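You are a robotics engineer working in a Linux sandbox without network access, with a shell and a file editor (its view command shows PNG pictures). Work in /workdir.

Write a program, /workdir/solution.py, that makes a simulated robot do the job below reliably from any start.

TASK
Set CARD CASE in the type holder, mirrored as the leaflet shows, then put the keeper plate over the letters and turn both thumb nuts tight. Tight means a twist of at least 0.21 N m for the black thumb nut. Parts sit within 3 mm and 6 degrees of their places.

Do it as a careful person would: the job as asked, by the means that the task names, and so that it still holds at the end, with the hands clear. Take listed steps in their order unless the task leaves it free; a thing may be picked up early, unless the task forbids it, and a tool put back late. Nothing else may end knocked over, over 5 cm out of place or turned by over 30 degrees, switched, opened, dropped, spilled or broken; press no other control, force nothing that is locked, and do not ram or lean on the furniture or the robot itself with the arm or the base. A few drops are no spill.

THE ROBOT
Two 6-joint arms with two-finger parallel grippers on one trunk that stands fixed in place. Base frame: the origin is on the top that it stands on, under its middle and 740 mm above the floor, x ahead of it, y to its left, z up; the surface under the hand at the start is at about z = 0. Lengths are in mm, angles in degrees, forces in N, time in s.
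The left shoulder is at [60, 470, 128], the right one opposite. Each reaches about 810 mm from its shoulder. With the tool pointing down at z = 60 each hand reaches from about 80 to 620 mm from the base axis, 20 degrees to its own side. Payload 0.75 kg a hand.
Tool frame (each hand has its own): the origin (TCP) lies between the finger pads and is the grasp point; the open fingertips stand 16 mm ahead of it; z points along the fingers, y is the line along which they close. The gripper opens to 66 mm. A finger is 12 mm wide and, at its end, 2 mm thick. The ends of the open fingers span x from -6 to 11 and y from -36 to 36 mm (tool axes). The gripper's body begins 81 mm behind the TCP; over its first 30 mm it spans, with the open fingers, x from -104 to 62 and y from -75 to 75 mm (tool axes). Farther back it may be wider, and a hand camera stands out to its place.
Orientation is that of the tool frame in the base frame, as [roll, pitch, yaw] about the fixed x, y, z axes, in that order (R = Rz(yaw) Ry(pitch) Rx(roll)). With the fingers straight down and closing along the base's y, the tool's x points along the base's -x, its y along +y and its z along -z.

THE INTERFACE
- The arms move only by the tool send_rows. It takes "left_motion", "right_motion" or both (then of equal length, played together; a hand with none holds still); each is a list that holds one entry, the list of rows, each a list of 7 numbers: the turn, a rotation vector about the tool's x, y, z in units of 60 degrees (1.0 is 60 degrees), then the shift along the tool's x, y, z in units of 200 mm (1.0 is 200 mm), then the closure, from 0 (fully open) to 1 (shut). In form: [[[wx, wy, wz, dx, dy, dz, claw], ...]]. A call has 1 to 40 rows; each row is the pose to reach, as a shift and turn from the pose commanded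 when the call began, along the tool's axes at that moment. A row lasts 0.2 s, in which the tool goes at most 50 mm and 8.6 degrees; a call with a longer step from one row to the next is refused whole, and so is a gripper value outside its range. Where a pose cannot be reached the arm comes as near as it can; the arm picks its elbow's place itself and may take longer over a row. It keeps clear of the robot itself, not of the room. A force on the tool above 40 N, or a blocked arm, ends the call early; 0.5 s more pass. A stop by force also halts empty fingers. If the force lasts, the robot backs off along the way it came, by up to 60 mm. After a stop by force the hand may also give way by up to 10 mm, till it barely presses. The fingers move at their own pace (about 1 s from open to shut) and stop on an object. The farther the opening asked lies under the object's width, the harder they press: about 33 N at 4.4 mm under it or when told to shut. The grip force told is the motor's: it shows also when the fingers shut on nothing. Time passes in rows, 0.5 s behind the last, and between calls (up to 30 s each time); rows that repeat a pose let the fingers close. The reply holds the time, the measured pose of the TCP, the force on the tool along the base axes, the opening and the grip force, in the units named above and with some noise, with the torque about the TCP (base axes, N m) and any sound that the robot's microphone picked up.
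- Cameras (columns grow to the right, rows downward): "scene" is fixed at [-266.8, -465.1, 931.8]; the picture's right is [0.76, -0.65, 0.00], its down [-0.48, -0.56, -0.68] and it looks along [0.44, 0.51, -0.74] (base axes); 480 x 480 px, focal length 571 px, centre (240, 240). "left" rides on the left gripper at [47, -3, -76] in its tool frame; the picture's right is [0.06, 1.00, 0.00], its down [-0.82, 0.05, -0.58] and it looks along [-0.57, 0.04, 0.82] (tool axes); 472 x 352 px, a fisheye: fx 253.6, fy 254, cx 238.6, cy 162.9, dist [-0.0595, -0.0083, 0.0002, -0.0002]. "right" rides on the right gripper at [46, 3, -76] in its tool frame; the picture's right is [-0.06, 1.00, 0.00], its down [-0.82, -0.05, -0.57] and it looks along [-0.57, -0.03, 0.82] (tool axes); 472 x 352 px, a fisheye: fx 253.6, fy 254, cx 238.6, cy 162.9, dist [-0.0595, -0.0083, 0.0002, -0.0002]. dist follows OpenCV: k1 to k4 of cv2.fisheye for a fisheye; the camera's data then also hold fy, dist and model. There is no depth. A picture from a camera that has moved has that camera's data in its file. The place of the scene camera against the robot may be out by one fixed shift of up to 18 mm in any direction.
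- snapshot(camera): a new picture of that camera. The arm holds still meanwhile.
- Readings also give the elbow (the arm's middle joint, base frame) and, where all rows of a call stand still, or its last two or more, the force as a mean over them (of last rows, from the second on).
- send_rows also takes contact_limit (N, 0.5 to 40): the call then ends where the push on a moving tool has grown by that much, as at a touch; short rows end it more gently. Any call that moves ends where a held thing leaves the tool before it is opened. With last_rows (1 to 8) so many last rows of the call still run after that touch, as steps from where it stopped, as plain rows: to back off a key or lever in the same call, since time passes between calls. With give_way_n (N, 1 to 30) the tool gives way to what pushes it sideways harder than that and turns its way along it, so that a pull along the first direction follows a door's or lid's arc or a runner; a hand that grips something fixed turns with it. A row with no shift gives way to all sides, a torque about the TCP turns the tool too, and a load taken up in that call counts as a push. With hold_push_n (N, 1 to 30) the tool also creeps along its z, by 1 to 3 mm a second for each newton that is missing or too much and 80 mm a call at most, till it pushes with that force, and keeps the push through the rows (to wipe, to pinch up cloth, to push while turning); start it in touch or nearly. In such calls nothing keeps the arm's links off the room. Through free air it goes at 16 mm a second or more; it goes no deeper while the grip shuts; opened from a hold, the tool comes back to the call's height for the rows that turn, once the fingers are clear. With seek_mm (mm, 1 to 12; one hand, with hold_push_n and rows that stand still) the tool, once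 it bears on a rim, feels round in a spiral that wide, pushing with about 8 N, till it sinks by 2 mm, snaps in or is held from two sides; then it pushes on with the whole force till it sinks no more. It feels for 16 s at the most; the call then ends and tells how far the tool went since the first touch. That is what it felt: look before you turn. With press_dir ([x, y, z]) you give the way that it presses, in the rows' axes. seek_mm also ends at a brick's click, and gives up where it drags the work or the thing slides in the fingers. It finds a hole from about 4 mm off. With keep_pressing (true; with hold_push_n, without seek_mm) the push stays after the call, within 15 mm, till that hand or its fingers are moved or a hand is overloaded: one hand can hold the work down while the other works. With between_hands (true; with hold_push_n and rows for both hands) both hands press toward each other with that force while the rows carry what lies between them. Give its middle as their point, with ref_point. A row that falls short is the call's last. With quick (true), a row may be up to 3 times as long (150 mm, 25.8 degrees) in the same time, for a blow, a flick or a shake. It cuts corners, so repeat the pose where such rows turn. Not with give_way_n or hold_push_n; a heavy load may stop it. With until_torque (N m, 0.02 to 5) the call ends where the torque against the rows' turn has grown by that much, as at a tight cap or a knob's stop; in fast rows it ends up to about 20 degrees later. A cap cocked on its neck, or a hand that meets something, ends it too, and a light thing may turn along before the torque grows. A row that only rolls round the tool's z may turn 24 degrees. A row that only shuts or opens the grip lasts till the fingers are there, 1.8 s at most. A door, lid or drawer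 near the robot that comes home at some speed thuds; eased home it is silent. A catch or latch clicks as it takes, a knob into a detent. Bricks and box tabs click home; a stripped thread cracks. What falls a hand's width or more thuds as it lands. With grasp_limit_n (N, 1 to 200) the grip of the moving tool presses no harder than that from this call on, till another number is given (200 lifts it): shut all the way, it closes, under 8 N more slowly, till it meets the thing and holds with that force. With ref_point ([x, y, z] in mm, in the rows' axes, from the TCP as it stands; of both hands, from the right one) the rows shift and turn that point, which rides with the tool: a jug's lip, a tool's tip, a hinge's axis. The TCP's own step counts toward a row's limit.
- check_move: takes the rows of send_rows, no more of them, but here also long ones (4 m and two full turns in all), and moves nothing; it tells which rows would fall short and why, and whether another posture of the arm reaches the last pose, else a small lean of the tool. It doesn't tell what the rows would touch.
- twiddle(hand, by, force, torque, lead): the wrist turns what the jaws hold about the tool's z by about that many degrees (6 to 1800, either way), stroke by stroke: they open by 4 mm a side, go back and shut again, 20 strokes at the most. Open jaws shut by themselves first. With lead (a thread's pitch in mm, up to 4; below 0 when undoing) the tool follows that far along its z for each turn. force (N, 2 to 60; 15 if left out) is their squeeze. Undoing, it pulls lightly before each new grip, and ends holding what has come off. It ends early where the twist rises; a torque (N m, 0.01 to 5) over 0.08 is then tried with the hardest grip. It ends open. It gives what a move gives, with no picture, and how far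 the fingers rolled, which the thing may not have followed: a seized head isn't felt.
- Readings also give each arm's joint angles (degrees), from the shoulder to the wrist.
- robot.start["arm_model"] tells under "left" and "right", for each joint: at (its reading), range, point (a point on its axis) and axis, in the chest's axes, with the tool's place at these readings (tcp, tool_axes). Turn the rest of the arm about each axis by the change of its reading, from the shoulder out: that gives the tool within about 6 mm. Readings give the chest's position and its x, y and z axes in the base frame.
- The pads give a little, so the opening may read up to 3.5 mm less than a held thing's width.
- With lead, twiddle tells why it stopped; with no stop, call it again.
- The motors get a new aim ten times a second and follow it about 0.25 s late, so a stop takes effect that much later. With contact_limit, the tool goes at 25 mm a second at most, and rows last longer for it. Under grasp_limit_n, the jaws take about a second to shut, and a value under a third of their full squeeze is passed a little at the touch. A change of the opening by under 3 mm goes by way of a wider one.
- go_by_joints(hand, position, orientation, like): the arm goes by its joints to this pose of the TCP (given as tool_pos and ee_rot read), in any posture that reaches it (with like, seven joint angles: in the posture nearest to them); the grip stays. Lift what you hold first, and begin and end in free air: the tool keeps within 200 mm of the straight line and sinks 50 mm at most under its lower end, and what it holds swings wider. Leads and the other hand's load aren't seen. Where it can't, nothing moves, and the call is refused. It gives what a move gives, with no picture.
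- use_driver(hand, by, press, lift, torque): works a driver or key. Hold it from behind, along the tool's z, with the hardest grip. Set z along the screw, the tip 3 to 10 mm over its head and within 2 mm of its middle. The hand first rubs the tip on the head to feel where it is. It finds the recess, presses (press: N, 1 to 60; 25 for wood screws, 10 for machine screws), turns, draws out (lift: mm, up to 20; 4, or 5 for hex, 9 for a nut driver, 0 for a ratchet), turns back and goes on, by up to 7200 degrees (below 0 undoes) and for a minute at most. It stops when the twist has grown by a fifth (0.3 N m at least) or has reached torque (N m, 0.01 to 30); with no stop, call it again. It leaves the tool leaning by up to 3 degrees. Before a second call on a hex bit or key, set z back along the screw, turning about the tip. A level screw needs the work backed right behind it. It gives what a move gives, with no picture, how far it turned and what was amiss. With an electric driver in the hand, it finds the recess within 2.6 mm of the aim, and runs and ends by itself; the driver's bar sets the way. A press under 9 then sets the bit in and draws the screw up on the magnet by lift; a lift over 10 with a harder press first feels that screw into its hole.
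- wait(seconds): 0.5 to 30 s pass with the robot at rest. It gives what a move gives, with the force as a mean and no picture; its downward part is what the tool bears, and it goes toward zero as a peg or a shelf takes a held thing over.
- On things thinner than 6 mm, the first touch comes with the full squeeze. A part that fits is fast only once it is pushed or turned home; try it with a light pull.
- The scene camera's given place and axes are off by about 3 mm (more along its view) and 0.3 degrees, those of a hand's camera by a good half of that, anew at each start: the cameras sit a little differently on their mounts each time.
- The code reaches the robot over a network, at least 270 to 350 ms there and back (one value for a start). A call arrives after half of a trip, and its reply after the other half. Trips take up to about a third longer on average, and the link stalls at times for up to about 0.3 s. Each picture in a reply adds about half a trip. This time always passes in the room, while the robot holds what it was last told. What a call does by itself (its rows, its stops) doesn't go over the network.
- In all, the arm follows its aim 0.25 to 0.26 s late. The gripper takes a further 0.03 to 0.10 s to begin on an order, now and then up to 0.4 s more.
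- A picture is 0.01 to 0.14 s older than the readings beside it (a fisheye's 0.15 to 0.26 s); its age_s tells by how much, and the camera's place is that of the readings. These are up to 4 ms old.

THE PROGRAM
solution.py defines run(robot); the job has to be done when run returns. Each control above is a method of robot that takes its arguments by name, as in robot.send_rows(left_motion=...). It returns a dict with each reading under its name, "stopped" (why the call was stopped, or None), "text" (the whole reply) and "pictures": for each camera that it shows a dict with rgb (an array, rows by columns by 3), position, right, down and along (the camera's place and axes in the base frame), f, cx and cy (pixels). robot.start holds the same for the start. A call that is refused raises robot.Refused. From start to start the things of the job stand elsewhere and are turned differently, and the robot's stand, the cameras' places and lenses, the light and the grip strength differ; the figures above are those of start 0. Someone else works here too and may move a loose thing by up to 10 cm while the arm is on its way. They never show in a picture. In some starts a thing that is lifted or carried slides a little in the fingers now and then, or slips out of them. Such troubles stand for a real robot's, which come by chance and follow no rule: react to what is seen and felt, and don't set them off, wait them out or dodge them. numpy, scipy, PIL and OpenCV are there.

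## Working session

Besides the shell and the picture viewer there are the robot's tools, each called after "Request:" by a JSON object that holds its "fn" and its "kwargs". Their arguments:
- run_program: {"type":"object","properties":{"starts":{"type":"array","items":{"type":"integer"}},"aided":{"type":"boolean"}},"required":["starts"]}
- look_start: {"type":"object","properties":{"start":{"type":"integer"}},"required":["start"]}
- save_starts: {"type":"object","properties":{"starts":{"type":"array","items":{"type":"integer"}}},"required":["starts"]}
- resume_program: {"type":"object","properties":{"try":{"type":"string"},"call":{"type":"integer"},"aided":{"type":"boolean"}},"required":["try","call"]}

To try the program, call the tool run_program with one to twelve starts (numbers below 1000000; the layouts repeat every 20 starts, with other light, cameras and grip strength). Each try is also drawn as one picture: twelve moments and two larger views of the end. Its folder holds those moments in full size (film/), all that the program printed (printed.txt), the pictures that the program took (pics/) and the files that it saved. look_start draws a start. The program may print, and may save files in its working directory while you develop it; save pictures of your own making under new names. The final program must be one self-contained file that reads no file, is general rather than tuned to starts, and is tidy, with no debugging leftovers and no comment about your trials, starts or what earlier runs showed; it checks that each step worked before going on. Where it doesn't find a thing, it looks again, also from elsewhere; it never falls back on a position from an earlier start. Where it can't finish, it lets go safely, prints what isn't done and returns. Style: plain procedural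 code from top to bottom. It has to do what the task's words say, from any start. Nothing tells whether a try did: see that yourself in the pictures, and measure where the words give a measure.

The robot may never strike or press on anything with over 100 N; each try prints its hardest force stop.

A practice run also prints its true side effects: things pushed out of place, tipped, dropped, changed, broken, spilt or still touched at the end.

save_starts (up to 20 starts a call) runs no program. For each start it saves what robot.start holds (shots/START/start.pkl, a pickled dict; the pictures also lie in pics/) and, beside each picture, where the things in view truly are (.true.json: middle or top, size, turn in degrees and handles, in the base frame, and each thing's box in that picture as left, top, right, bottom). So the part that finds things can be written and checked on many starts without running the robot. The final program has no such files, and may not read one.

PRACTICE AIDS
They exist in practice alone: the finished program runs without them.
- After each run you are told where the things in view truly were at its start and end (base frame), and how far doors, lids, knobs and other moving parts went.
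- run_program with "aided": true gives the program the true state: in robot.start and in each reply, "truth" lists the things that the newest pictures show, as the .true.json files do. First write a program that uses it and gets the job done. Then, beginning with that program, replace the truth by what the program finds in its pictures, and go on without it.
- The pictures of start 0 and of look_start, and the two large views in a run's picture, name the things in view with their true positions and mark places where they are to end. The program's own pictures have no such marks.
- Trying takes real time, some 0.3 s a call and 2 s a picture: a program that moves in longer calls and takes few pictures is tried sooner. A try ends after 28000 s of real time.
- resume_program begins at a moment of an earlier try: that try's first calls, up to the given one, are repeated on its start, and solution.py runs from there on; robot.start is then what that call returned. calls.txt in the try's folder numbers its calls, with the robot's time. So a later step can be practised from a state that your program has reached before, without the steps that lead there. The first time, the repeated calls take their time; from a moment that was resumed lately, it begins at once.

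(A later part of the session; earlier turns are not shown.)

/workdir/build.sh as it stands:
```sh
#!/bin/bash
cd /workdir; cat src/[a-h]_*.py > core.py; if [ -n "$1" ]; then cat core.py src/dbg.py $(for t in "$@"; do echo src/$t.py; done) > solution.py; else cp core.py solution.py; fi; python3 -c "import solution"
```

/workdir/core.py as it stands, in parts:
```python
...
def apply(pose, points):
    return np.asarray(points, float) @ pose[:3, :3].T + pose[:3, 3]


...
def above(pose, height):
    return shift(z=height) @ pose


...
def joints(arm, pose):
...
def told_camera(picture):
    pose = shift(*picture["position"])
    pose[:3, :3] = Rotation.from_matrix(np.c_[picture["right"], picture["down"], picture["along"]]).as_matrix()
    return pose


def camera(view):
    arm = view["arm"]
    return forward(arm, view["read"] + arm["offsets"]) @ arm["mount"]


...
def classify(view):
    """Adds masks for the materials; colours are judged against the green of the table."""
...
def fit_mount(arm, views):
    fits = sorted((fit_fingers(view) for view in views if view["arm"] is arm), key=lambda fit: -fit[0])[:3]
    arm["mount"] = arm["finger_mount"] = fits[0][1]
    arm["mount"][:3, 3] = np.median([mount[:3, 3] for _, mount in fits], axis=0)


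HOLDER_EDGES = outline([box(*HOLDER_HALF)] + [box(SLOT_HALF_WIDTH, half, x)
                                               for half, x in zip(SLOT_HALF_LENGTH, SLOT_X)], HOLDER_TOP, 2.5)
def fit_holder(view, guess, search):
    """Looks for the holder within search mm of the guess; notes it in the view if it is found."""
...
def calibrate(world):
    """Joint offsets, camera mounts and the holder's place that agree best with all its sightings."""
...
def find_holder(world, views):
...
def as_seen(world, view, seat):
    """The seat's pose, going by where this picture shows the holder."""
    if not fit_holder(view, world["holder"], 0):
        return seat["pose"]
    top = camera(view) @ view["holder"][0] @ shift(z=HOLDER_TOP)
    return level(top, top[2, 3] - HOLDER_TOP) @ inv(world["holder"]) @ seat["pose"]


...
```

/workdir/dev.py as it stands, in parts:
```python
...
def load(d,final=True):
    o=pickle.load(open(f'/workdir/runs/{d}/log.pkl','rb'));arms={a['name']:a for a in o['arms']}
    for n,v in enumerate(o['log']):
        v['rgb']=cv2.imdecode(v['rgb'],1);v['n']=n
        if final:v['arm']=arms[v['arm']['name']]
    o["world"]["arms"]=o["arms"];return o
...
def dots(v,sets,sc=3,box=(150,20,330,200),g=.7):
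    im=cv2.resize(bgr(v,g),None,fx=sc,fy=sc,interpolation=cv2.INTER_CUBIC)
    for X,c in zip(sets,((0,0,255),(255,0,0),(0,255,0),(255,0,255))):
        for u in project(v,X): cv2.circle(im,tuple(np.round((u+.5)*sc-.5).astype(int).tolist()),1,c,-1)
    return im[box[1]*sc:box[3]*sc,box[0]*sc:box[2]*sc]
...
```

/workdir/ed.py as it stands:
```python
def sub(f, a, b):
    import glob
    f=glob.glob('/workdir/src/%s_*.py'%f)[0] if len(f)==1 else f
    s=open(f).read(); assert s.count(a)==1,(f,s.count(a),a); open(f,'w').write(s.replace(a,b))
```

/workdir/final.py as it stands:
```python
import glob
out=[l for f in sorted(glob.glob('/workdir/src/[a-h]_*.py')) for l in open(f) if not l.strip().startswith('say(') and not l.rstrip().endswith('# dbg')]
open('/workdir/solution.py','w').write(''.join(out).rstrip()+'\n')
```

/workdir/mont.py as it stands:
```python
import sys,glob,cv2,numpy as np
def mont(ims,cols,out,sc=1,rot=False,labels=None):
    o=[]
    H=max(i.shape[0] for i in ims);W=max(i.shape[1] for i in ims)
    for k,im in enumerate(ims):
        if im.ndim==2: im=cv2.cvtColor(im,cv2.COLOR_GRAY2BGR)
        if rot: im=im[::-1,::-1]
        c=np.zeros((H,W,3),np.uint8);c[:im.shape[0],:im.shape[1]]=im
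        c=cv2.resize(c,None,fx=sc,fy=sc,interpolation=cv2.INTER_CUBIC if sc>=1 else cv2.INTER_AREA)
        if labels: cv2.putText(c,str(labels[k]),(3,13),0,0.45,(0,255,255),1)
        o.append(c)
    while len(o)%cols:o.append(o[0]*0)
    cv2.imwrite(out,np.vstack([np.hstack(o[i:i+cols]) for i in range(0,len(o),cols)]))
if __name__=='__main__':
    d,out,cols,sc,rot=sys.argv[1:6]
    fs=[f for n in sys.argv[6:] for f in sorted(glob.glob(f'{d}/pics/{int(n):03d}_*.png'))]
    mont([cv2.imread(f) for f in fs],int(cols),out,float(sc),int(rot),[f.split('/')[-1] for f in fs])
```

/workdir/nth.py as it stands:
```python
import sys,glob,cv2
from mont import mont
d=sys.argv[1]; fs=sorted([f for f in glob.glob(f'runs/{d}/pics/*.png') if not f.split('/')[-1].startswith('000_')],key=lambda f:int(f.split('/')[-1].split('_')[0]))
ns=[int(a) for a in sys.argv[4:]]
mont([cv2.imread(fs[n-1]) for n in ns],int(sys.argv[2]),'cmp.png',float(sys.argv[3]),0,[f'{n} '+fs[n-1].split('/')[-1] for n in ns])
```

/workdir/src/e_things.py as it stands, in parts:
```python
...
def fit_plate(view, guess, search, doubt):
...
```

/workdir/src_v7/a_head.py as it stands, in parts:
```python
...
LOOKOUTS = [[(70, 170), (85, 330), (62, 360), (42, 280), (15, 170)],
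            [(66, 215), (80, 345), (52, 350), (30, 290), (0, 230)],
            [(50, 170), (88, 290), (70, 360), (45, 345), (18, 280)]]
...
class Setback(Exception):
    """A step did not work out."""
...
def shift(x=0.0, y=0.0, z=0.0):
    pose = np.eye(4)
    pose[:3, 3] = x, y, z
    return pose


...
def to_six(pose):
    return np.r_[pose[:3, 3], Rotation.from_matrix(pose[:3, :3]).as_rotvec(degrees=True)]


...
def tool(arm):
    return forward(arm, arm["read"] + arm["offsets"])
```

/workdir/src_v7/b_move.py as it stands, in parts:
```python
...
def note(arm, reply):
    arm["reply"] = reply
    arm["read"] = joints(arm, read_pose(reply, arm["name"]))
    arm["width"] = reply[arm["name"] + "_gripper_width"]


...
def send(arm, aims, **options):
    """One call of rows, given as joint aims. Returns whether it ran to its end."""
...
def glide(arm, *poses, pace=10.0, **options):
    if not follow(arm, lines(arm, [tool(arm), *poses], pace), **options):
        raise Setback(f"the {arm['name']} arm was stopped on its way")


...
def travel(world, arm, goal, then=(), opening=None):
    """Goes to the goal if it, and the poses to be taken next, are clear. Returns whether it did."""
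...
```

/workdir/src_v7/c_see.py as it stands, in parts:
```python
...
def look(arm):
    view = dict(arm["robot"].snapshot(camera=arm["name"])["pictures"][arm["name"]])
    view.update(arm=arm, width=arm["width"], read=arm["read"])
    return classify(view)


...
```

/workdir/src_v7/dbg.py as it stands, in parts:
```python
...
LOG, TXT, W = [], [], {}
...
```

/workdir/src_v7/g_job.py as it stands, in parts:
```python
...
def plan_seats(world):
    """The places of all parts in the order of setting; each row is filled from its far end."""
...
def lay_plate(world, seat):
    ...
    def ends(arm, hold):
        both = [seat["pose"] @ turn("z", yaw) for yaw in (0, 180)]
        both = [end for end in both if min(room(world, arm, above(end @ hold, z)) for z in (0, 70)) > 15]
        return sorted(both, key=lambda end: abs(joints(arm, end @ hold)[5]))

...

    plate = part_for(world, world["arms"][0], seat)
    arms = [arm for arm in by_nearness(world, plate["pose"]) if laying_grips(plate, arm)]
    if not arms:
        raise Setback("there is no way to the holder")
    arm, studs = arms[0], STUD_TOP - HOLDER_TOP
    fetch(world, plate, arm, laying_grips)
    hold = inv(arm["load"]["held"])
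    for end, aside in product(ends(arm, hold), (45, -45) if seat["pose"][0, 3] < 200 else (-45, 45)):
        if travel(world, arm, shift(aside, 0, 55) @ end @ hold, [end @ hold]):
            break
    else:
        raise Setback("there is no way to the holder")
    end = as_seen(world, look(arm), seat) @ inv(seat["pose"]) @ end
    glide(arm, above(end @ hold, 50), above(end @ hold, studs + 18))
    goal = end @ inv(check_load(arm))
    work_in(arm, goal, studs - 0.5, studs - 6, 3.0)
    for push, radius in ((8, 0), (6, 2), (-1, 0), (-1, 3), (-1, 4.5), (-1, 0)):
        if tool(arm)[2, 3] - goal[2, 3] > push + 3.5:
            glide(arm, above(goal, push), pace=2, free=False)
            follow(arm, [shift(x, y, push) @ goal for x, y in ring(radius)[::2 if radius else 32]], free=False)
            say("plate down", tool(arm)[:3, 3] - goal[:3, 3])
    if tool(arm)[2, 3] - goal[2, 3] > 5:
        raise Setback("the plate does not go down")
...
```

View /workdir/cmp2.png

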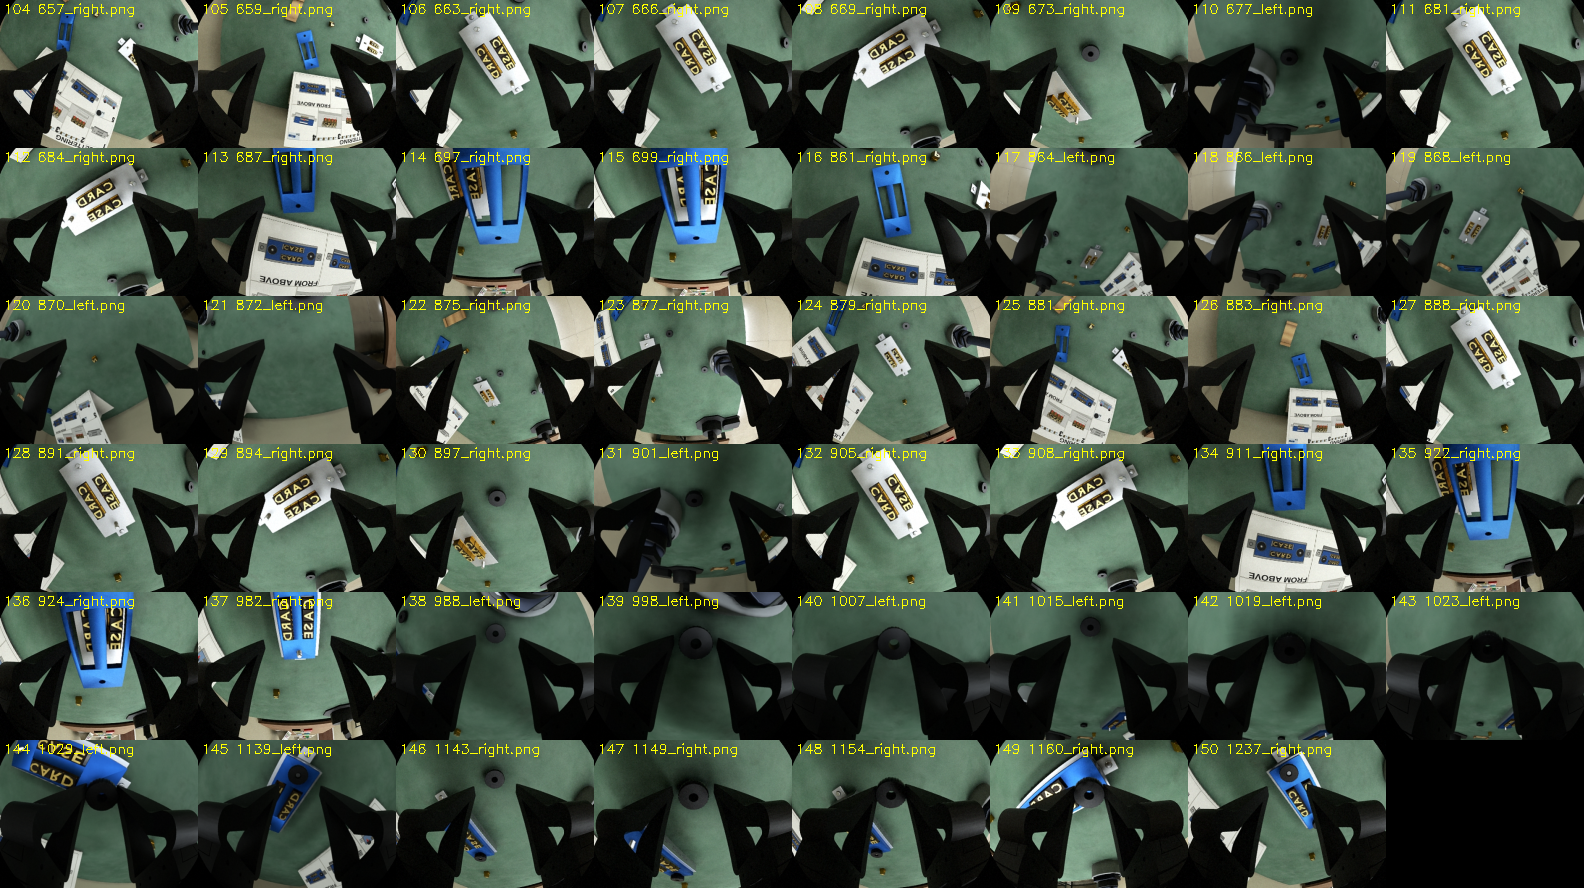

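View /workdir/cmp.png

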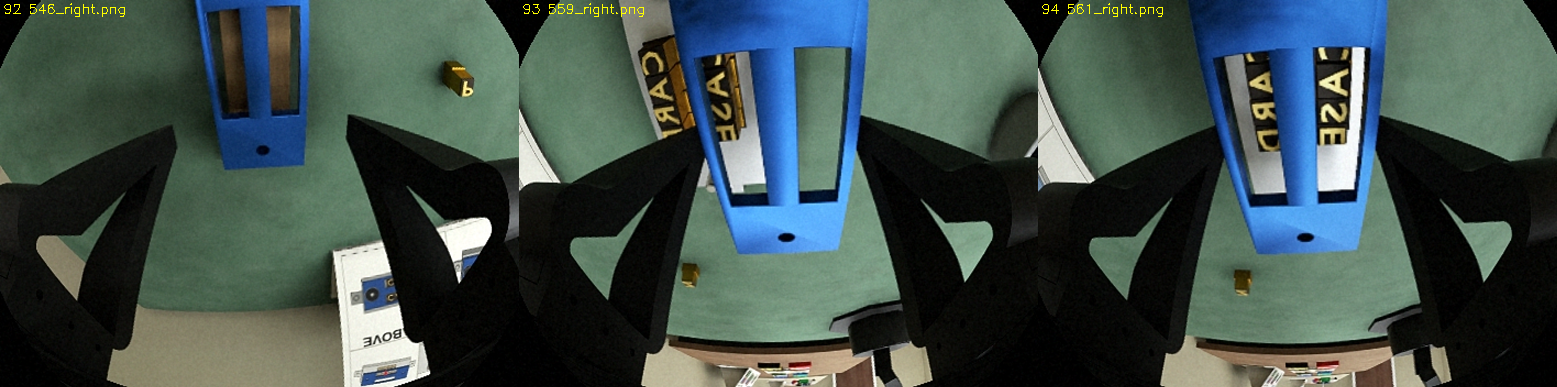

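```bash
cd /workdir && cat > src/t11.py <<'E'
_say = say
def say(*a):
    _say(*a)
    if a[0] in ('work in', 'plate down') and W.setdefault('extra_looks', 0) < 40:
        for arm in W['world']['arms']:
            if arm['load'] and arm['load']['thing']['sort'] == 'plate':
                W['extra_looks'] += 1
                look(arm)
                t = [t for t in W['truth'] if 'keeper' in t['name']][0]
                _say('      TRUE', t['centre'], t['yaw'], t['tilt'], 'mine', to_six(tool(arm) @ arm['load']['held'] @ shift(z=4)), 'holder', to_six(W['world']['holder'])[[0, 1, 5]], np.array(arm['reply'][arm['name'] + '_wrist_force']))
E
./build.sh full t11
```

```text
(no output)
```

Request:
{"fn": "run_program", "kwargs": {"starts": [163372,104561], "aided": true}}

```text
start 163372: the program ran to its end; ended at 1368 s after 714 calls; force stops 0; side effects: none; picture: runs/033_start163372/film.png
truly, at the start (base frame, mm): brass letter c block middle [131.0, -32.0, 13.0], turned 32.0 degrees; brass letter a block middle [389.0, 55.0, 13.0], turned -65.0 degrees; brass letter r block middle [203.0, 79.0, 13.0], turned -171.0 degrees; brass letter d block middle [340.0, 29.0, 13.0], turned 56.0 degrees; brass letter c block middle [289.0, -213.0, 13.0], turned -13.0 degrees; brass letter a block middle [349.0, -191.0, 13.0], turned -173.0 degrees; brass letter s block middle [241.0, 173.0, 13.0], turned 55.0 degrees; brass letter e block middle [102.0, 230.0, 13.0], turned -156.0 degrees; blue keeper plate middle [248.0, -418.0, 18.0], turned -5.0 degrees; black thumb nut middle [181.0, -129.0, 8.0], turned 26.0 degrees; black thumb nut middle [70.0, 38.0, 8.0], turned -99.0 degrees; brass letter n block middle [360.0, 185.0, 13.0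], turned -94.0 degrees; brass letter p block middle [265.0, -275.0, 13.0], turned -85.0 degrees; leaflet middle [573.0, -145.0, 133.0], turned -86.0 degrees; plate rest middle [248.0, -418.0, 7.0], turned -96.0 degrees
truly, at the end (base frame, mm): brass letter c block middle [265.0, -73.0, 19.0], turned -90.0 degrees; brass letter a block middle [265.0, -55.0, 19.0], turned -90.0 degrees; brass letter r block middle [295.0, -41.0, 19.0], turned -90.0 degrees; brass letter d block middle [295.0, -25.0, 19.0], turned -90.0 degrees; brass letter c block middle [295.0, -74.0, 19.0], turned -90.0 degrees; brass letter a block middle [295.0, -57.0, 19.0], turned -90.0 degrees; brass letter s block middle [265.0, -39.0, 19.0], turned -90.0 degrees; brass letter e block middle [265.0, -26.0, 19.0], turned -90.0 degrees; blue keeper plate middle [280.0, -49.0, 22.0], turned 90.0 degrees; black thumb nut middle [280.0, -110.0, 34.0], turned 85.0 degrees; black thumb nut middle [280.0, 10.0, 34.0], turned -108.0 degrees; plate rest middle [248.0, -418.0, 7.0], turned -96.0 degrees; brass letter p block middle [265.0, -275.0, 13.0], turned -85.0 degrees

start 104561: the program ran to its end; ended at 1386 s after 714 calls; force stops 0; side effects: none; picture: runs/033_start104561/film.png
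truly, at the start (base frame, mm): brass letter c block middle [331.0, 213.0, 13.0], turned 177.0 degrees; brass letter a block middle [182.0, 16.0, 13.0], turned -164.0 degrees; brass letter r block middle [296.0, 229.0, 13.0], turned -82.0 degrees; brass letter d block middle [316.0, -100.0, 13.0], turned 63.0 degrees; brass letter c block middle [188.0, -163.0, 13.0], turned -84.0 degrees; brass letter a block middle [344.0, 129.0, 13.0], turned -157.0 degrees; brass letter s block middle [160.0, 254.0, 13.0], turned 18.0 degrees; brass letter e block middle [393.0, 245.0, 13.0], turned 10.0 degrees; blue keeper plate middle [212.0, -297.0, 18.0], turned 1.0 degrees; black thumb nut middle [301.0, 424.0, 8.0], turned -161.0 degrees; black thumb nut middle [416.0, -247.0, 8.0], turned 105.0 degrees; brass letter n block middle [360.0, 285.0, 13.0], turned -94.0 degrees; leaflet middle [539.0, 78.0, 133.0], turned -97.0 degrees; brass letter p block middle [265.0, -175.0, 13.0], turned -85.0 degrees; plate rest middle [212.0, -297.0, 7.0], turned -90.0 degrees
truly, at the end (base frame, mm): brass letter c block middle [295.0, 25.0, 19.0], turned -90.0 degrees; brass letter a block middle [265.0, 44.0, 19.0], turned -90.0 degrees; brass letter r block middle [295.0, 58.0, 19.0], turned -90.0 degrees; brass letter d block middle [295.0, 74.0, 19.0], turned -90.0 degrees; brass letter c block middle [265.0, 27.0, 19.0], turned -90.0 degrees; brass letter a block middle [295.0, 41.0, 19.0], turned -90.0 degrees; brass letter s block middle [265.0, 59.0, 19.0], turned -90.0 degrees; brass letter e block middle [265.0, 74.0, 19.0], turned -90.0 degrees; blue keeper plate middle [280.0, 51.0, 22.0], turned 90.0 degrees; black thumb nut middle [280.0, 110.0, 34.0], turned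 -141.0 degrees; black thumb nut middle [280.0, -10.0, 34.0], turned -153.0 degrees; plate rest middle [212.0, -297.0, 7.0], turned -90.0 degrees; brass letter n block middle [360.0, 285.0, 13.0], turned -94.0 degrees
Step broken off: the right arm was stopped on its way.
```

```bash
cd /workdir && python3 final.py; grep -E "SETBACK|raise|relay" runs/033_start104561/say.txt | cut -c1-140; echo; grep SETBACK runs/033_start163372/say.txt; sed -n '/pick right plate/,$p' runs/033_start163372/say.txt | head -70 | cut -c1-230
```

```text
[120 p41 232s] SETBACK lacks parts
[249 p66 476s] relay right [185. -45. -90.]
[297 p71 574s] relay right [155. -45. -90.]
[428 p87 818s] SETBACK the right arm was stopped on its way 

[427 p75 832s] pick right plate width 55.4 56.0 tilt 10.0 [-0.   -0.71 19.18]
[433 p77 843s] in hand plate 0.72 [-0.18 -0.16 -0.92] 0.4 [ 3.63 -0.16 18.17] 55.4
[436 p77 849s] work in [0 0] [ 0.39 -0.3  12.65]
[437 p78 849s]       TRUE [281.0, -50.0, 35.0] 90.0 0 mine [ 285.19  -52.63   35.12   -0.2    -0.96 -179.94] holder [284.4  -52.46   0.26] [0.2 1.2 1.1]
[439 p78 852s] plate down [-0.08  0.29  9.77]
[440 p79 852s]       TRUE [280.0, -49.0, 32.0] 90.0 0 mine [ 284.72  -51.92   32.24   -0.15   -0.18 -179.95] holder [284.4  -52.46   0.26] [ 0.8  0.  -0.2]
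[442 p79 859s] plate down [-0.27  0.5   4.67]
[443 p80 859s]       TRUE [280.0, -49.0, 27.0] 90.0 0 mine [284.46 -51.78  27.14   0.65   0.62 179.79] holder [284.4  -52.46   0.26] [-2.3 -6.9  0.4]
[445 p80 862s] plate down [-0.16  0.4  -0.01]
[446 p81 862s]       TRUE [280.0, -49.0, 22.0] 90.0 0 mine [ 284.68  -51.81   22.46    0.01   -0.2  -179.67] holder [284.4  -52.46   0.26] [ 0.  -0.3  2. ]
[450 p82 869s] plate laid 0.59 [ 0.42  1.1  -0.47  0.54  0.19  0.01]
[452 p82 876s] check_move short None [('left hand would fall short', "row 25, 26, 27, 28 (row 25: the arm would meet the robot's body; short by 24.0 mm and 0.0 degrees; no clear posture reaches the last pose from here)")]
[455 p83 882s] read nut 0.97 0.82 1.04 [72.77 33.35]
[459 p84 888s] in hand nut 0.73 [ 0.56 -0.09 -0.73] 0.0 [ 2.43  0.11 20.1 ] 40.1
[460 p84 891s] pick left nut width 26.5 27.6 tilt 12.0 [ 6.91  0.2  20.2 ]
[461 p84 894s] relay left [110. 225.   0.]
[464 p85 897s] in hand nut 0.58 [-0.37  0.41  0.7 ] 0.0 [ 1.99  0.41 20.62] 26.5
[472 p86 912s] read nut 0.73 0.9 0.94 [109.71 226.87]
[476 p87 917s] in hand nut 0.67 [-1.3   0.19  1.14] 0.0 [-1.51 -0.08 22.3 ] 39.5
[478 p87 921s] pick left nut width 26.5 27.6 tilt 0.0 [-0.  -0.  21.3]
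[480 p88 924s] in hand nut 0.61 [0.78 0.23 0.14] 0.0 [ 0.48  0.23 20.81] 26.5
[486 p89 934s] in hand nut 0.59 [ 1.16 -0.06 -1.48] 0.0 [ 1.64  0.17 19.33] 26.5
[491 p89 942s] work in [0 0] [ 0.63 -0.69 12.15]
[494 p89 947s] work in [0 0] [-0.15 -1.34 11.92]
[501 p89 957s] work in [0.  1.5] [ 0.56  0.33 12.23]
[504 p89 962s] work in [1.39 0.57] [ 1.09  1.65 12.11]
[511 p89 972s] work in [ 1.06 -1.06] [ 0.61 -2.32 12.22]
[518 p89 982s] work in [-0.57 -1.39] [ 0.03 -1.6  12.3 ]
[522 p89 989s] work in [-1.5 -0. ] [-1.15  0.31  7.74]
[524 p89 996s] pull -0.01 26.4 239.4 [-1.9   0.78 25.95]
[534 p89 1010s] hold [-0.85  0.14 -1.99] 26.4 15.1
[535 p89 1015s] stroke -150.0 150.0 538.7 True 0.07 0.86
[540 p89 1025s] hold [-0.8  -1.03 -0.56] 26.4 15.6
[541 p89 1029s] stroke -150.0 150.0 837.83 True 0.05 0.58
[545 p89 1038s] hold [-0.9  -1.52  0.17] 26.4 15.8
[546 p89 1042s] stroke -150.0 150.0 1137.45 True 0.07 0.69
[553 p89 1054s] hold [-0.74 -0.68 -2.42] 26.4 15.8
[554 p89 1058s] stroke -150.0 150.0 1436.73 True 0.08 0.4
[561 p89 1071s] hold [-0.78  0.02 -1.2 ] 26.4 15.3
[562 p89 1076s] stroke -150.0 150.0 1736.12 True 0.1 0.78
[566 p89 1085s] hold [-0.56 -0.48 -0.35] 26.5 16.1
[567 p89 1088s] stroke -150.0 150.0 2035.51 True 0.01 0.58
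[574 p89 1101s] hold [-0.67 -1.46 -0.1 ] 26.5 15.7
[575 p89 1103s] stroke -150.0 150.0 2099.31 True 0.09 2.04
[579 p89 1110s] hold [-0.83 -0.78  0.12] 26.4 15.2
[580 p89 1117s] send_rows STOP stopped in row 17 (left hand): the torque grew by the amount asked; the commanded pose is now the measured one []
[580 p89 1117s] stroke -150.0 150.0 2177.53 False 0.24 1.66
[587 p89 1128s] hold [ 0.96 -2.01  2.7 ] 26.3 24.2
[592 p89 1133s]   twists [0.12 0.26 0.33 0.39 0.37 0.46] 2.6
[600 p90 1144s] nut 1.0 [-0.35  0.23 -0.27]
[604 p91 1156s] read nut 0.61 0.92 0.98 [ 185.17 -132.25]
[609 p92 1162s] in hand nut 0.61 [-1.87  0.24  1.64] 0.0 [-2.86  0.19 23.11] 40.0
[612 p92 1168s] pick right nut width 26.3 27.6 tilt 0.0 [ 0.  -0.  21.3]
[614 p93 1170s] in hand nut 0.48 [ 0.13 -0.34 -1.14] 0.0 [ 0.94 -0.34 20.01] 26.3
[620 p94 1178s] in hand nut 0.55 [ 0.6   0.07 -0.79] 0.0 [ 1.54 -0.27 19.22] 26.3
[626 p94 1188s] work in [0 0] [-0.07  2.05 12.48]
[629 p94 1193s] work in [0 0] [-0.28  0.16  7.86]
[631 p94 1201s] pull 0.3 26.3 239.47 [-0.57 -1.05 26.38]
[638 p94 1212s] hold [-0.36  0.45 -0.89] 26.4 15.1
[639 p94 1217s] stroke -150.0 150.0 539.11 True 0.11 0.89
[642 p94 1225s] hold [-0.06  0.55 -0.45] 26.5 15.9
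[643 p94 1229s] stroke -150.0 150.0 838.67 True 0.1 1.15
[647 p94 1238s] hold [-1.07  0.06  0.38] 26.7 15.3
[648 p94 1242s] stroke -150.0 150.0 1138.19 True 0.14 0.59
[654 p94 1254s] hold [-0.05  0.65 -0.06] 26.6 15.7
[655 p94 1259s] stroke -150.0 150.0 1437.84 True 0.09 1.08
[662 p94 1272s] hold [-0.46  0.36 -0.62] 26.8 15.5
[663 p94 1278s] stroke -150.0 150.0 1737.64 True 0.1 0.71
[668 p94 1288s] hold [-0.36  0.15 -0.77] 26.9 15.6
[669 p94 1294s] stroke -150.0 150.0 2037.27 True 0.06 0.97
```

```bash
cd /workdir && grep -B8 -A3 "stopped on its way" runs/033_start104561/say.txt | cut -c1-330; grep snapshot runs/032_start163372/calls.txt | sed -n '92,95p;113,116p;134,137p'; python3 nth.py 032_start163372 3 1.1 93 114 135 94 115 136
```

```text
[415 p86 786s] seated? A 0.98 -0.0 0.0
[415 p86 786s] seated? S 0.93 0.0 0.0
[415 p86 786s] seated? S 0.95 0.0 0.0
[415 p86 786s] seated? E 0.93 -1.5 0.0
[415 p86 786s] seated? E 0.91 -1.5 0.0
[420 p87 802s] locate plate 0.75 [-0.31 -0.15 -0.13 -0.39  0.78 -0.22]
[425 p87 811s] pick right plate width 55.5 56.0 tilt 10.0 [-0.   -0.71 19.18]
[428 p87 818s] send_rows STOP stopped in row 16 (right hand): the held thing left the tool; the commanded pose is now the measured one []
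[428 p87 818s] SETBACK the right arm was stopped on its way 
[456 p98 870s] plate laid 0.0 [ 0. -0.  0. -0. -0. -0.]
[462 p100 878s] seated? C 0.92 0.0 0.0
[462 p100 878s] seated? C 0.95 -0.0 0.0
494 965.6 s snapshot
506 987.2 s snapshot
508 990.6 s snapshot
581 1152.6 s snapshot
630 1259.8 s snapshot
640 1278.0 s snapshot
642 1281.4 s snapshot
799 1622.2 s snapshot
848 1727.7 s snapshot
859 1747.0 s snapshot
861 1750.5 s snapshot
917 1871.3 s snapshot
```

View /workdir/cmp.png

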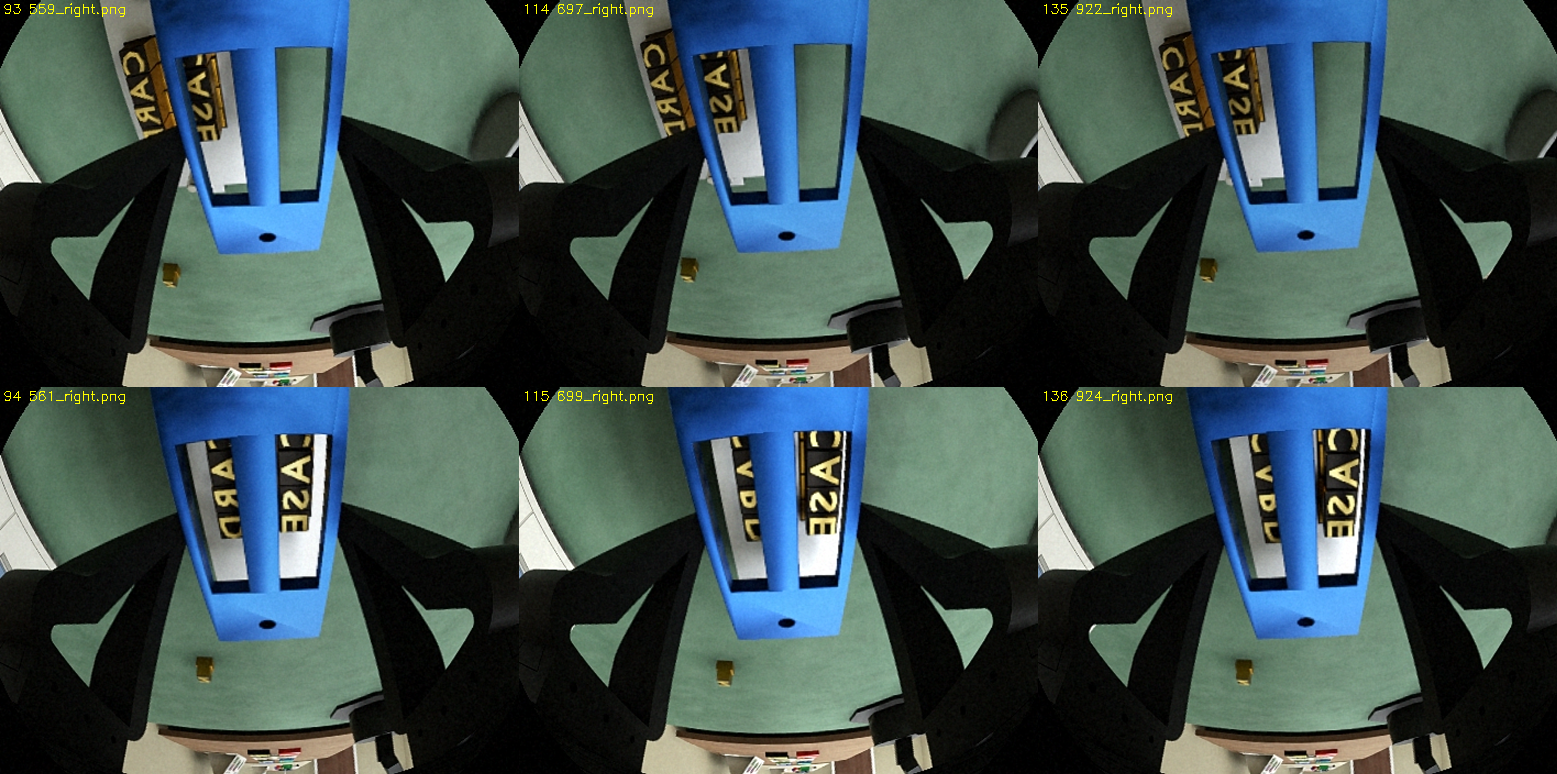

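```bash
cd /workdir && cat src/[a-h]_*.py > core.py && cat > rec.py <<'E'
from dev import *
def rebuild(d):
    fs=sorted([f for f in glob.glob(f'runs/{d}/pics/*.png') if not f.split('/')[-1].startswith('000_')],key=lambda f:int(f.split('/')[-1].split('_')[0]))
    o=load('033_start163372'); arms=o['arms']
    for a in arms: a['offsets']=np.zeros(6); a['mount']=a['finger_mount']=a['told_mount']
    V=[]
    for f in fs:
        v=json.load(open(f[:-4]+'.json')); v['rgb']=cv2.imread(f)[...,::-1].copy(); a=arms[0] if 'left' in f else arms[1]
        v.update(arm=a,width=66.0,read=joints(a,told_camera(v)@inv(a['told_mount']))); V.append(v)
    w={'arms':arms}
    for v in V[:24]: classify(v)
    for a in arms: fit_mount(a,V[:10])
    find_holder(w,[classify(v) for v in V[:10]])
    for v in V[10:24]:
        classify(v)
        if fit_holder(v,w['holder'],50): w['sightings'].append(v); calibrate(w)
    return w,V
if __name__=='__main__':
    w,V=rebuild('032_start163372'); print(to_six(w['holder']),len(w['sightings']))
    seat={'pose':above(w['holder'],18)}; ims=[]
    for n,wd in ((41,14),(63,14),(66,14),(74,14),(79,14),(88,14),(89,22),(93,55.4),(114,55.4),(135,55.4),(94,55.4),(115,55.4),(136,55.4)):
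        v=V[n-1]; v['width']=wd; classify(v)
        p=as_seen(w,v,seat); print(n,round(v['share'],2),to_six(inv(seat['pose'])@p)[[0,1,2,5]], (inv(seat['pose'])@camera(v)@inv(v['arm']['mount']))[:3,3])
        if n>90: ims.append(dots(v,[apply(inv(camera(v))@w['holder'],HOLDER_EDGES[:,:3])]+([apply(v['holder'][0],HOLDER_EDGES[:,:3])] if 'holder' in v else []),sc=2,box=(60,0,330,220)))
    cv2.imwrite('cmp.png',np.vstack([np.hstack(ims[:3]),np.hstack(ims[3:])]))
E
python3 rec.py
```

```text
[285.07 -53.7    0.     0.     0.     0.13] 18
41 0.43 [ 0.51  0.27 -0.02 -0.07] [16.63 21.52 54.13]
63 0.46 [ 0.15  0.34 -0.09 -0.16] [14.38  5.53 54.55]
66 0.36 [-0.33  0.22  0.02 -0.2 ] [ 14.62 -10.84  54.84]
74 0.42 [ 0.4   0.93  0.17 -0.16] [-14.63  20.8   57.49]
79 0.41 [-0.02  0.25  0.25 -0.03] [-14.81   5.31  54.14]
88 0.34 [-0.19  0.8  -0.14 -0.01] [-16.16 -24.71  54.35]
89 0.53 [-0.02  0.47  0.08  0.  ] [-15.54 -20.76  82.  ]
93 0.28 [ 2.33  1.26 -1.37 -0.24] [-46.4    0.46  69.02]
114 0.28 [ 4.25  3.11 -4.42  0.33] [-45.37   2.61  72.37]
135 0.28 [ 3.13  1.55 -2.9   0.32] [-46.31   1.03  73.09]
94 0.29 [ 0.1   1.8  -0.09 -0.29] [ 0.44  3.3  55.48]
115 0.33 [ 0.31 -3.63  0.16  0.01] [ 4.39  5.14 51.59]
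136 0.31 [ 0.12 -5.32  0.36 -0.12] [ 4.01  2.2  52.8 ]
```

View /workdir/cmp.png

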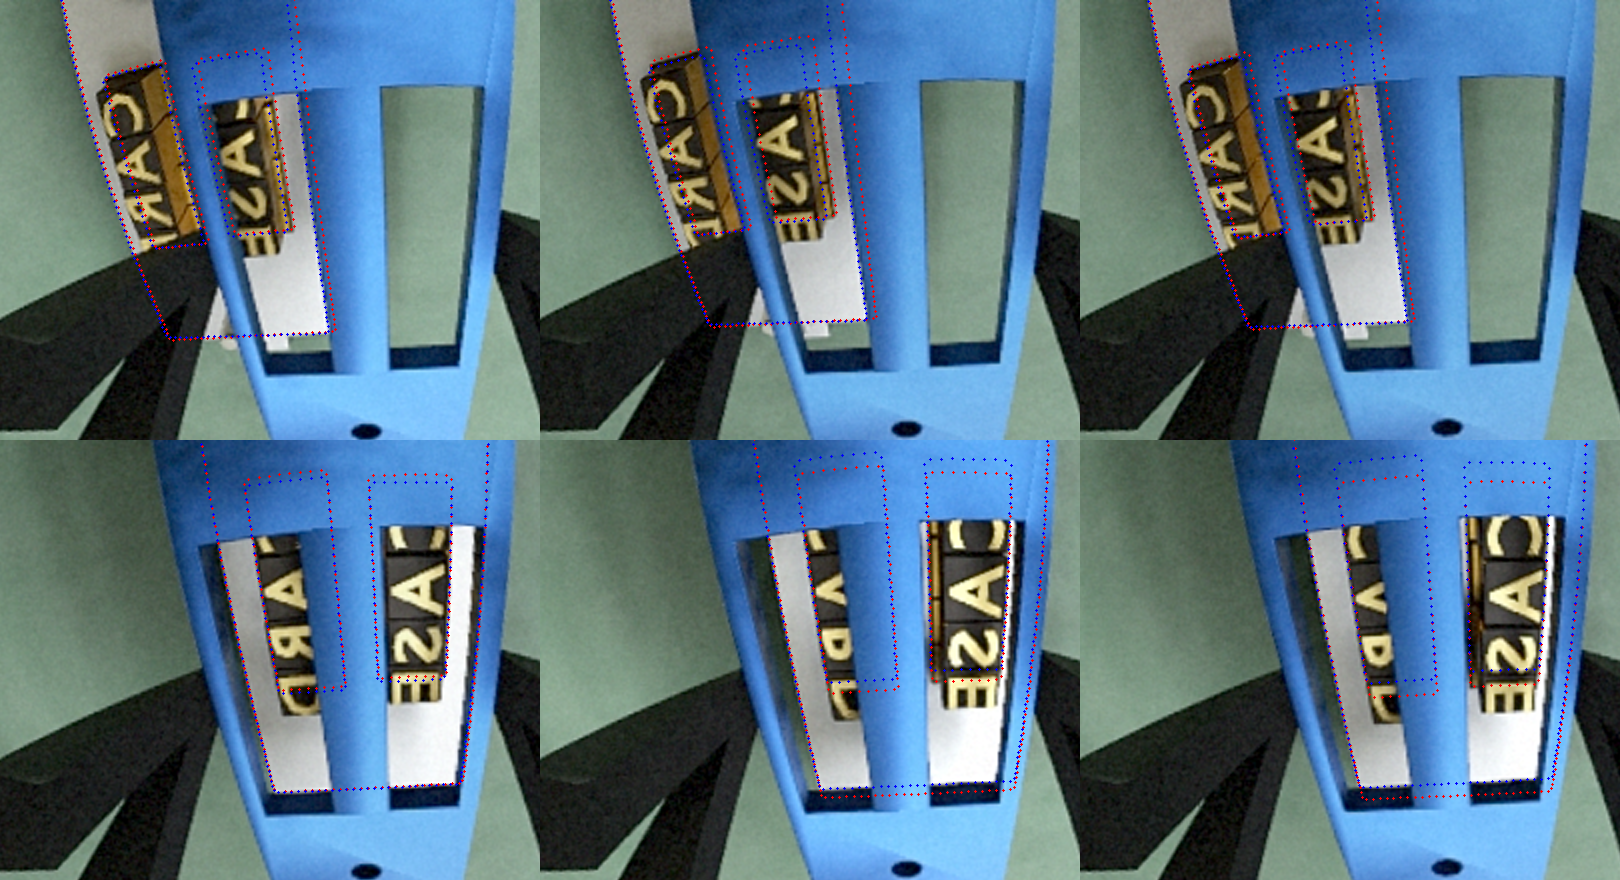

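```bash
cd /workdir && cat > w5.py <<'E'
from dev import *
core.say=lambda *a:None
R=[]
for d in sorted(glob.glob('runs/0[123]*/log.pkl')):
    d=d.split('/')[1]
    try: o=load(d)
    except Exception as e: continue
    w=o['world']
    if not w.get('seats') or w['seats'][-3]['sort']!='plate': continue
    seat=w['seats'][-3]
    L=[v for v in o['log'] if v.get('by') and v['by'][-1]=='lay_plate']
    for a,b in zip(L,L[1:]):
        if not(a['width']<58 and b['width']>60 and b['n']-a['n']==2): continue
        classify(a);classify(b)
        pose,share=fit_plate(b,seat['pose'],0,(2,2,4,3,3,2))
        if share<.3: continue
        tr=to_six(inv(seat['pose'])@pose)[[0,1,2,5]]
        cur=to_six(inv(seat['pose'])@as_seen(w,dict(a),seat))[[0,1,2,5]]
        m=dict(a); k=cv2.dilate(np.uint8(a['blue']),np.ones((7,7),np.uint8))==0; m['clear']=a['clear']&k
        new=to_six(inv(seat['pose'])@as_seen(w,m,seat))[[0,1,2,5]]
        R.append((tr,cur,new)); print(d[:3],d[9:],a['arm']['name'][0],tr,cur,new,round(m['share'],2))
R=np.array(R)
for nm,e in (('none',-R[:,0]),('cur',R[:,1]-R[:,0]),('mask',R[:,2]-R[:,0])): print(nm,len(e),e.mean(0),e.std(0),abs(e).max(0))
E
python3 w5.py | tail -60
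```

```text
018 1 r [ 0.34  0.75 -0.35  0.16] [ 1.86  0.43 -1.93  0.2 ] [-0.45 -0.15  0.4  -0.21] 0.22
018 10 r [ 0.58  1.42 -0.76 -0.16] [ 3.35  1.66 -2.79 -0.03] [ 0.07  0.05  0.57 -0.15] 0.2
018 11 r [-0.64  1.27 -1.05 -0.16] [-0.17  0.65 -0.1  -0.11] [0.15 0.5  0.56 0.13] 0.31
018 12 r [ 0.28  0.54 -0.67 -0.31] [ 0.25 -0.23  0.22 -0.08] [ 0.1  -0.38  0.53 -0.12] 0.27
018 2 r [ 0.71  1.65 -1.8  -0.2 ] [-0.12  0.35 -1.83 -0.02] [0.3  0.29 0.06 0.2 ] 0.26
018 3 r [-0.51  1.9  -2.4  -0.1 ] [-0.09  0.44  0.42 -0.15] [-0.12  0.21  0.57 -0.15] 0.21
018 4 r [-0.77  0.27 -1.53 -0.09] [-0.43 -0.15  0.54  0.  ] [-0.45 -0.18  0.61 -0.04] 0.22
018 5 r [-0.03  1.4  -1.31 -0.26] [-0.08  0.36  0.36 -0.14] [-0.09  0.36  0.38 -0.16] 0.18
018 7 r [ 0.08 -0.08 -0.55 -0.38] [ 0.26  0.05  0.5  -0.32] [ 0.19 -0.02  0.36 -0.08] 0.24
018 8 r [-0.57  1.26 -0.69 -0.01] [ 1.15 -0.   -1.04 -0.18] [-0.19 -0.44  0.22 -0.02] 0.23
018 9 r [ 0.26  0.38 -1.48 -0.52] [ 0.18 -1.23 -0.73 -0.1 ] [ 0.12  0.31 -0.35 -0.29] 0.27
019 13 r [ 0.06  0.77 -0.31 -0.06] [ 1.45 -0.12 -1.65 -0.11] [-0.44 -0.63  0.2  -0.09] 0.23
019 14 r [-0.04  1.02 -0.92 -0.2 ] [-0.08  0.27  0.02 -0.31] [-0.22  0.07  0.1  -0.11] 0.25
019 15 r [ 0.    0.2  -0.14 -0.09] [-0.04 -0.29 -0.17 -0.02] [-0.02 -0.29 -0.11  0.01] 0.42
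019 16 r [ 0.9   1.54 -0.35 -0.06] [ 0.28  0.59  0.42 -0.07] [ 0.13  0.55  0.59 -0.08] 0.2
019 17 r [ 0.83  1.05 -1.46  0.11] [ 2.35  0.7  -2.73  0.04] [ 0.15  0.01 -0.48 -0.04] 0.22
019 18 r [ 0.46  1.57 -1.8  -0.34] [ 3.52  0.76 -3.93 -0.02] [-0.02 -0.36 -0.19 -0.22] 0.22
019 19 r [ 0.04  0.99 -1.34  0.63] [ 0.45 -0.08  0.47  0.17] [ 0.44 -0.08  0.46  0.18] 0.37
019 3 r [ 0.4   1.81 -1.8   0.05] [ 2.84  2.02 -2.86 -0.  ] [-0.02  0.45  0.45 -0.2 ] 0.21
019 6 r [-0.37  0.59 -0.63 -0.21] [-0.12 -0.57  0.31 -0.11] [-0.12 -0.55  0.28 -0.15] 0.2
020 100 r [-0.53  0.94 -1.41 -0.1 ] [-0.23 -0.24  0.21 -0.08] [-0.22 -0.24  0.2  -0.09] 0.21
020 101 r [-0.18  0.98 -0.61  0.5 ] [ 1.78  1.28 -2.67  0.76] [-0.56  0.05  0.27 -0.06] 0.19
020 102 r [-0.23  1.02 -1.19 -0.15] [ 0.2  -0.09 -0.14  0.05] [ 0.33 -0.15  0.12  0.11] 0.28
020 103 r [ 0.77  0.95 -0.95 -0.17] [ 2.52  1.02 -1.61 -0.37] [0.23 0.11 0.4  0.06] 0.22
020 104 r [ 0.31  0.5  -1.64 -0.08] [0.02 0.04 0.27 0.08] [-0.11 -0.01  0.52 -0.04] 0.24
020 105 r [ 0.33  0.98 -0.95 -0.12] [ 0.02  0.14 -0.27 -0.01] [-0.14  0.09 -0.12  0.06] 0.23
020 106 r [-0.12  0.16  0.02 -0.31] [ 0.1  -0.72 -1.32 -0.55] [-0.42 -0.81  0.04 -0.13] 0.25
020 107 r [ 0.37  0.61 -0.17 -0.22] [ 0.34 -0.37 -0.23 -0.07] [ 0.13 -0.42  0.33 -0.06] 0.25
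020 108 r [-0.39  1.16 -0.92  0.67] [ 1.   -0.12 -1.36  0.63] [-0.3  -0.35  0.33 -0.04] 0.21
020 109 r [ 0.8   1.36 -1.23 -0.03] [ 0.77  0.55 -1.18  0.04] [-0.27  0.23  0.03 -0.14] 0.24
020 110 r [ 0.3   2.22 -1.12 -0.07] [0.27 0.35 0.08 0.02] [ 0.25  0.34  0.12 -0.01] 0.19
020 111 r [ 0.21  0.88 -0.53 -0.01] [-0.06  0.16  0.07  0.03] [ 0.08  0.06  0.31 -0.09] 0.29
021 112 r [ 0.83  0.81 -0.13  0.14] [ 2.16 -0.01 -1.33  0.54] [ 0.3   0.24  0.66 -0.04] 0.25
021 113 r [-0.12  1.09 -0.95 -0.02] [ 2.57  1.78 -3.91  0.47] [-0.64 -0.69  0.28 -0.11] 0.21
021 115 r [-0.1   0.57 -0.58  0.14] [ 0.42  0.13 -0.02  0.04] [0.44 0.13 0.02 0.06] 0.34
021 116 r [ 0.38  1.89 -0.92 -0.35] [ 2.96  1.65 -2.65 -0.39] [ 0.02  0.04 -0.07  0.06] 0.21
021 117 r [ 0.36  1.15 -1.09  0.25] [ 1.92  0.76 -1.68  0.5 ] [ 0.12  0.28  0.59 -0.08] 0.22
021 118 r [ 0.32  0.46 -0.76 -0.11] [-0.  0.  0.  0.] [-0.  0.  0.  0.] 0.17
021 119 r [-0.28  0.65 -1.65 -0.24] [ 0.02  0.31  0.15 -0.14] [ 0.02  0.32  0.19 -0.02] 0.35
021 120 r [-0.94 -0.37 -0.57  0.38] [-0.24 -2.66  0.63  0.24] [-0.23 -2.67  0.59  0.24] 0.22
021 121 r [ 0.35  0.56 -0.25 -0.03] [ 2.71  1.75 -3.42  0.49] [-0.2  -0.25  0.24 -0.1 ] 0.22
021 122 r [ 0.62  0.63 -1.38 -0.08] [-0.04  0.22 -0.02  0.1 ] [0.22 0.08 0.46 0.07] 0.29
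021 123 r [ 0.57  1.06 -0.96  0.11] [ 2.27  0.78 -2.4   0.51] [-0.19 -0.11  0.54 -0.  ] 0.21
024 301 l [ 0.39 -1.19 -0.97 -0.22] [ 1.4  -0.05 -1.67 -0.14] [-0.48  0.46  0.29 -0.08] 0.23
024 302 r [ 0.18  1.5  -1.25 -0.22] [ 0.14  0.24 -0.19  0.06] [ 0.29  0.14  0.07 -0.  ] 0.3
024 303 l [-0.11 -1.09 -1.63 -0.22] [-0.26  0.52  0.3  -0.05] [ 0.  0.  0. -0.] 0.17
024 311 l [-0.68 -1.16 -1.12 -0.1 ] [-2.77 -1.44 -2.67  0.16] [-0.37 -0.6   0.14 -0.06] 0.21
024 316 l [ 0.11 -0.75 -0.9  -0.37] [-0.19  0.46  0.25 -0.51] [-0.02  0.36  0.32 -0.02] 0.24
025 300 l [ 0.84 -0.14 -0.42 -0.04] [0. 0. 0. 0.] [0. 0. 0. 0.] 0.16
027 314 l [-0.84 -0.9  -1.88  0.05] [ 0.98 -0.26 -0.3   0.91] [-0.06  0.12  0.33 -0.05] 0.23
028 405 r [ 0.49  1.22 -1.3   0.12] [ 2.6   1.71 -2.4   0.14] [-0.  0.  0. -0.] 0.15
028 408 r [ 0.14  1.43 -1.01 -0.12] [ 3.25  2.31 -3.76 -0.02] [-0.29 -2.85  1.12  0.46] 0.22
028 409 r [ 0.9   0.9  -1.08 -0.01] [ 3.13  3.08 -3.38 -0.4 ] [-0.38  0.45  0.46 -0.14] 0.21
028 412 r [ 0.46  0.62 -1.17 -0.32] [ 0.41  0.31  0.67 -0.25] [ 0.41  0.3   0.67 -0.24] 0.22
029 406 r [-0.52  0.98 -1.15  0.  ] [ 0.48 -0.36 -1.85 -0.02] [-0.11 -0.52 -0.36 -0.08] 0.21
030 404 r [ 0.86  1.26 -1.17  0.06] [ 2.45  1.04 -2.24  0.25] [-0.06  0.3   0.49 -0.04] 0.23
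031 410 r [ 0.55  0.93 -1.36  0.06] [-0.05  0.18  0.19 -0.27] [-0.04  0.21  0.14 -0.23] 0.19
none 58 [-0.13 -0.78  1.    0.06] [0.49 0.75 0.51 0.23] [0.94 2.22 2.4  0.67]
cur 58 [ 0.73 -0.44  0.03  0.08] [1.13 0.86 1.45 0.22] [3.11 2.29 3.16 0.86]
mask 58 [-0.18 -0.88  1.26  0.02] [0.49 0.89 0.58 0.23] [1.28 4.28 2.97 0.71]
```

```bash
cd /workdir && python3 - <<'E'
from ed import sub
sub('g','''    for end, aside in product(ends(arm, hold), (45, -45) if seat["pose"][0, 3] < 200 else (-45, 45)):
        if travel(world, arm, shift(aside, 0, 55) @ end @ hold, [end @ hold]):
''','''    for end in ends(arm, hold):
        if travel(world, arm, above(end @ hold, 55), [end @ hold]):
''')
sub('g','''    end = as_seen(world, look(arm), seat) @ inv(seat["pose"]) @ end
    glide(arm, above(end @ hold, 50), above(end @ hold, studs + 18))
''','''    glide(arm, above(end @ hold, studs + 18))
''')
s=open('src/b_move.py').read()
s=s.replace('''raise Setback(f"the {arm['name']} arm was stopped on its way")''','''raise Setback(arm["reply"]["stopped"] or f"the {arm['name']} arm fell short")''')
open('src/b_move.py','w').write(s)
E
cat > src/t12.py <<'E'
def make_arm(robot, name, side):
    W['saved'] = W.get('saved') or pickle.load(open('/workdir/runs/033_start104561/log.pkl', 'rb'))
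    arm = dict(next(a for a in W['saved']['arms'] if a['name'] == name), robot=robot, lookouts=cycle(LOOKOUTS))
    note(arm, robot.start)
    arm['aim'] = arm['read'] + arm['lead'][:, 0]
    return arm
def get_ready(world):
    world.update(W['saved']['world'], loose=[])
    world['seats'] = plan_seats(world)
    for arm in world['arms']:
        for _ in range(3):
            if not send(arm, [arm['aim'] + (0, 0, 0, 0, 0, k * 3) for k in range(1, 8)] , until_torque=0.02): break
            if not send(arm, [arm['aim'] + (k * .5, 0, 0, 0, 0, 0) for k in range(1, 8)] , contact_limit=0.5): break
    raise Setback('test')
E
./build.sh full t12; grep snapshot runs/032_start104561/calls.txt | sed -n '63,76p' | tr '\n' ';'
```

```text
330 628.2 s snapshot;341 651.3 s snapshot;343 654.3 s snapshot;345 657.6 s snapshot;347 660.4 s snapshot;349 663.4 s snapshot;352 669.6 s snapshot;354 672.5 s snapshot;356 675.7 s snapshot;358 678.4 s snapshot;360 681.4 s snapshot;364 689.2 s snapshot;367 691.7 s snapshot;370 697.2 s snapshot;
```

```bash
cd /workdir && cp src_v7/b_move.py src/b_move.py && ./build.sh full t12 && diff -r src src_v7 | grep -c '^[<>]'
```

```text
20
```

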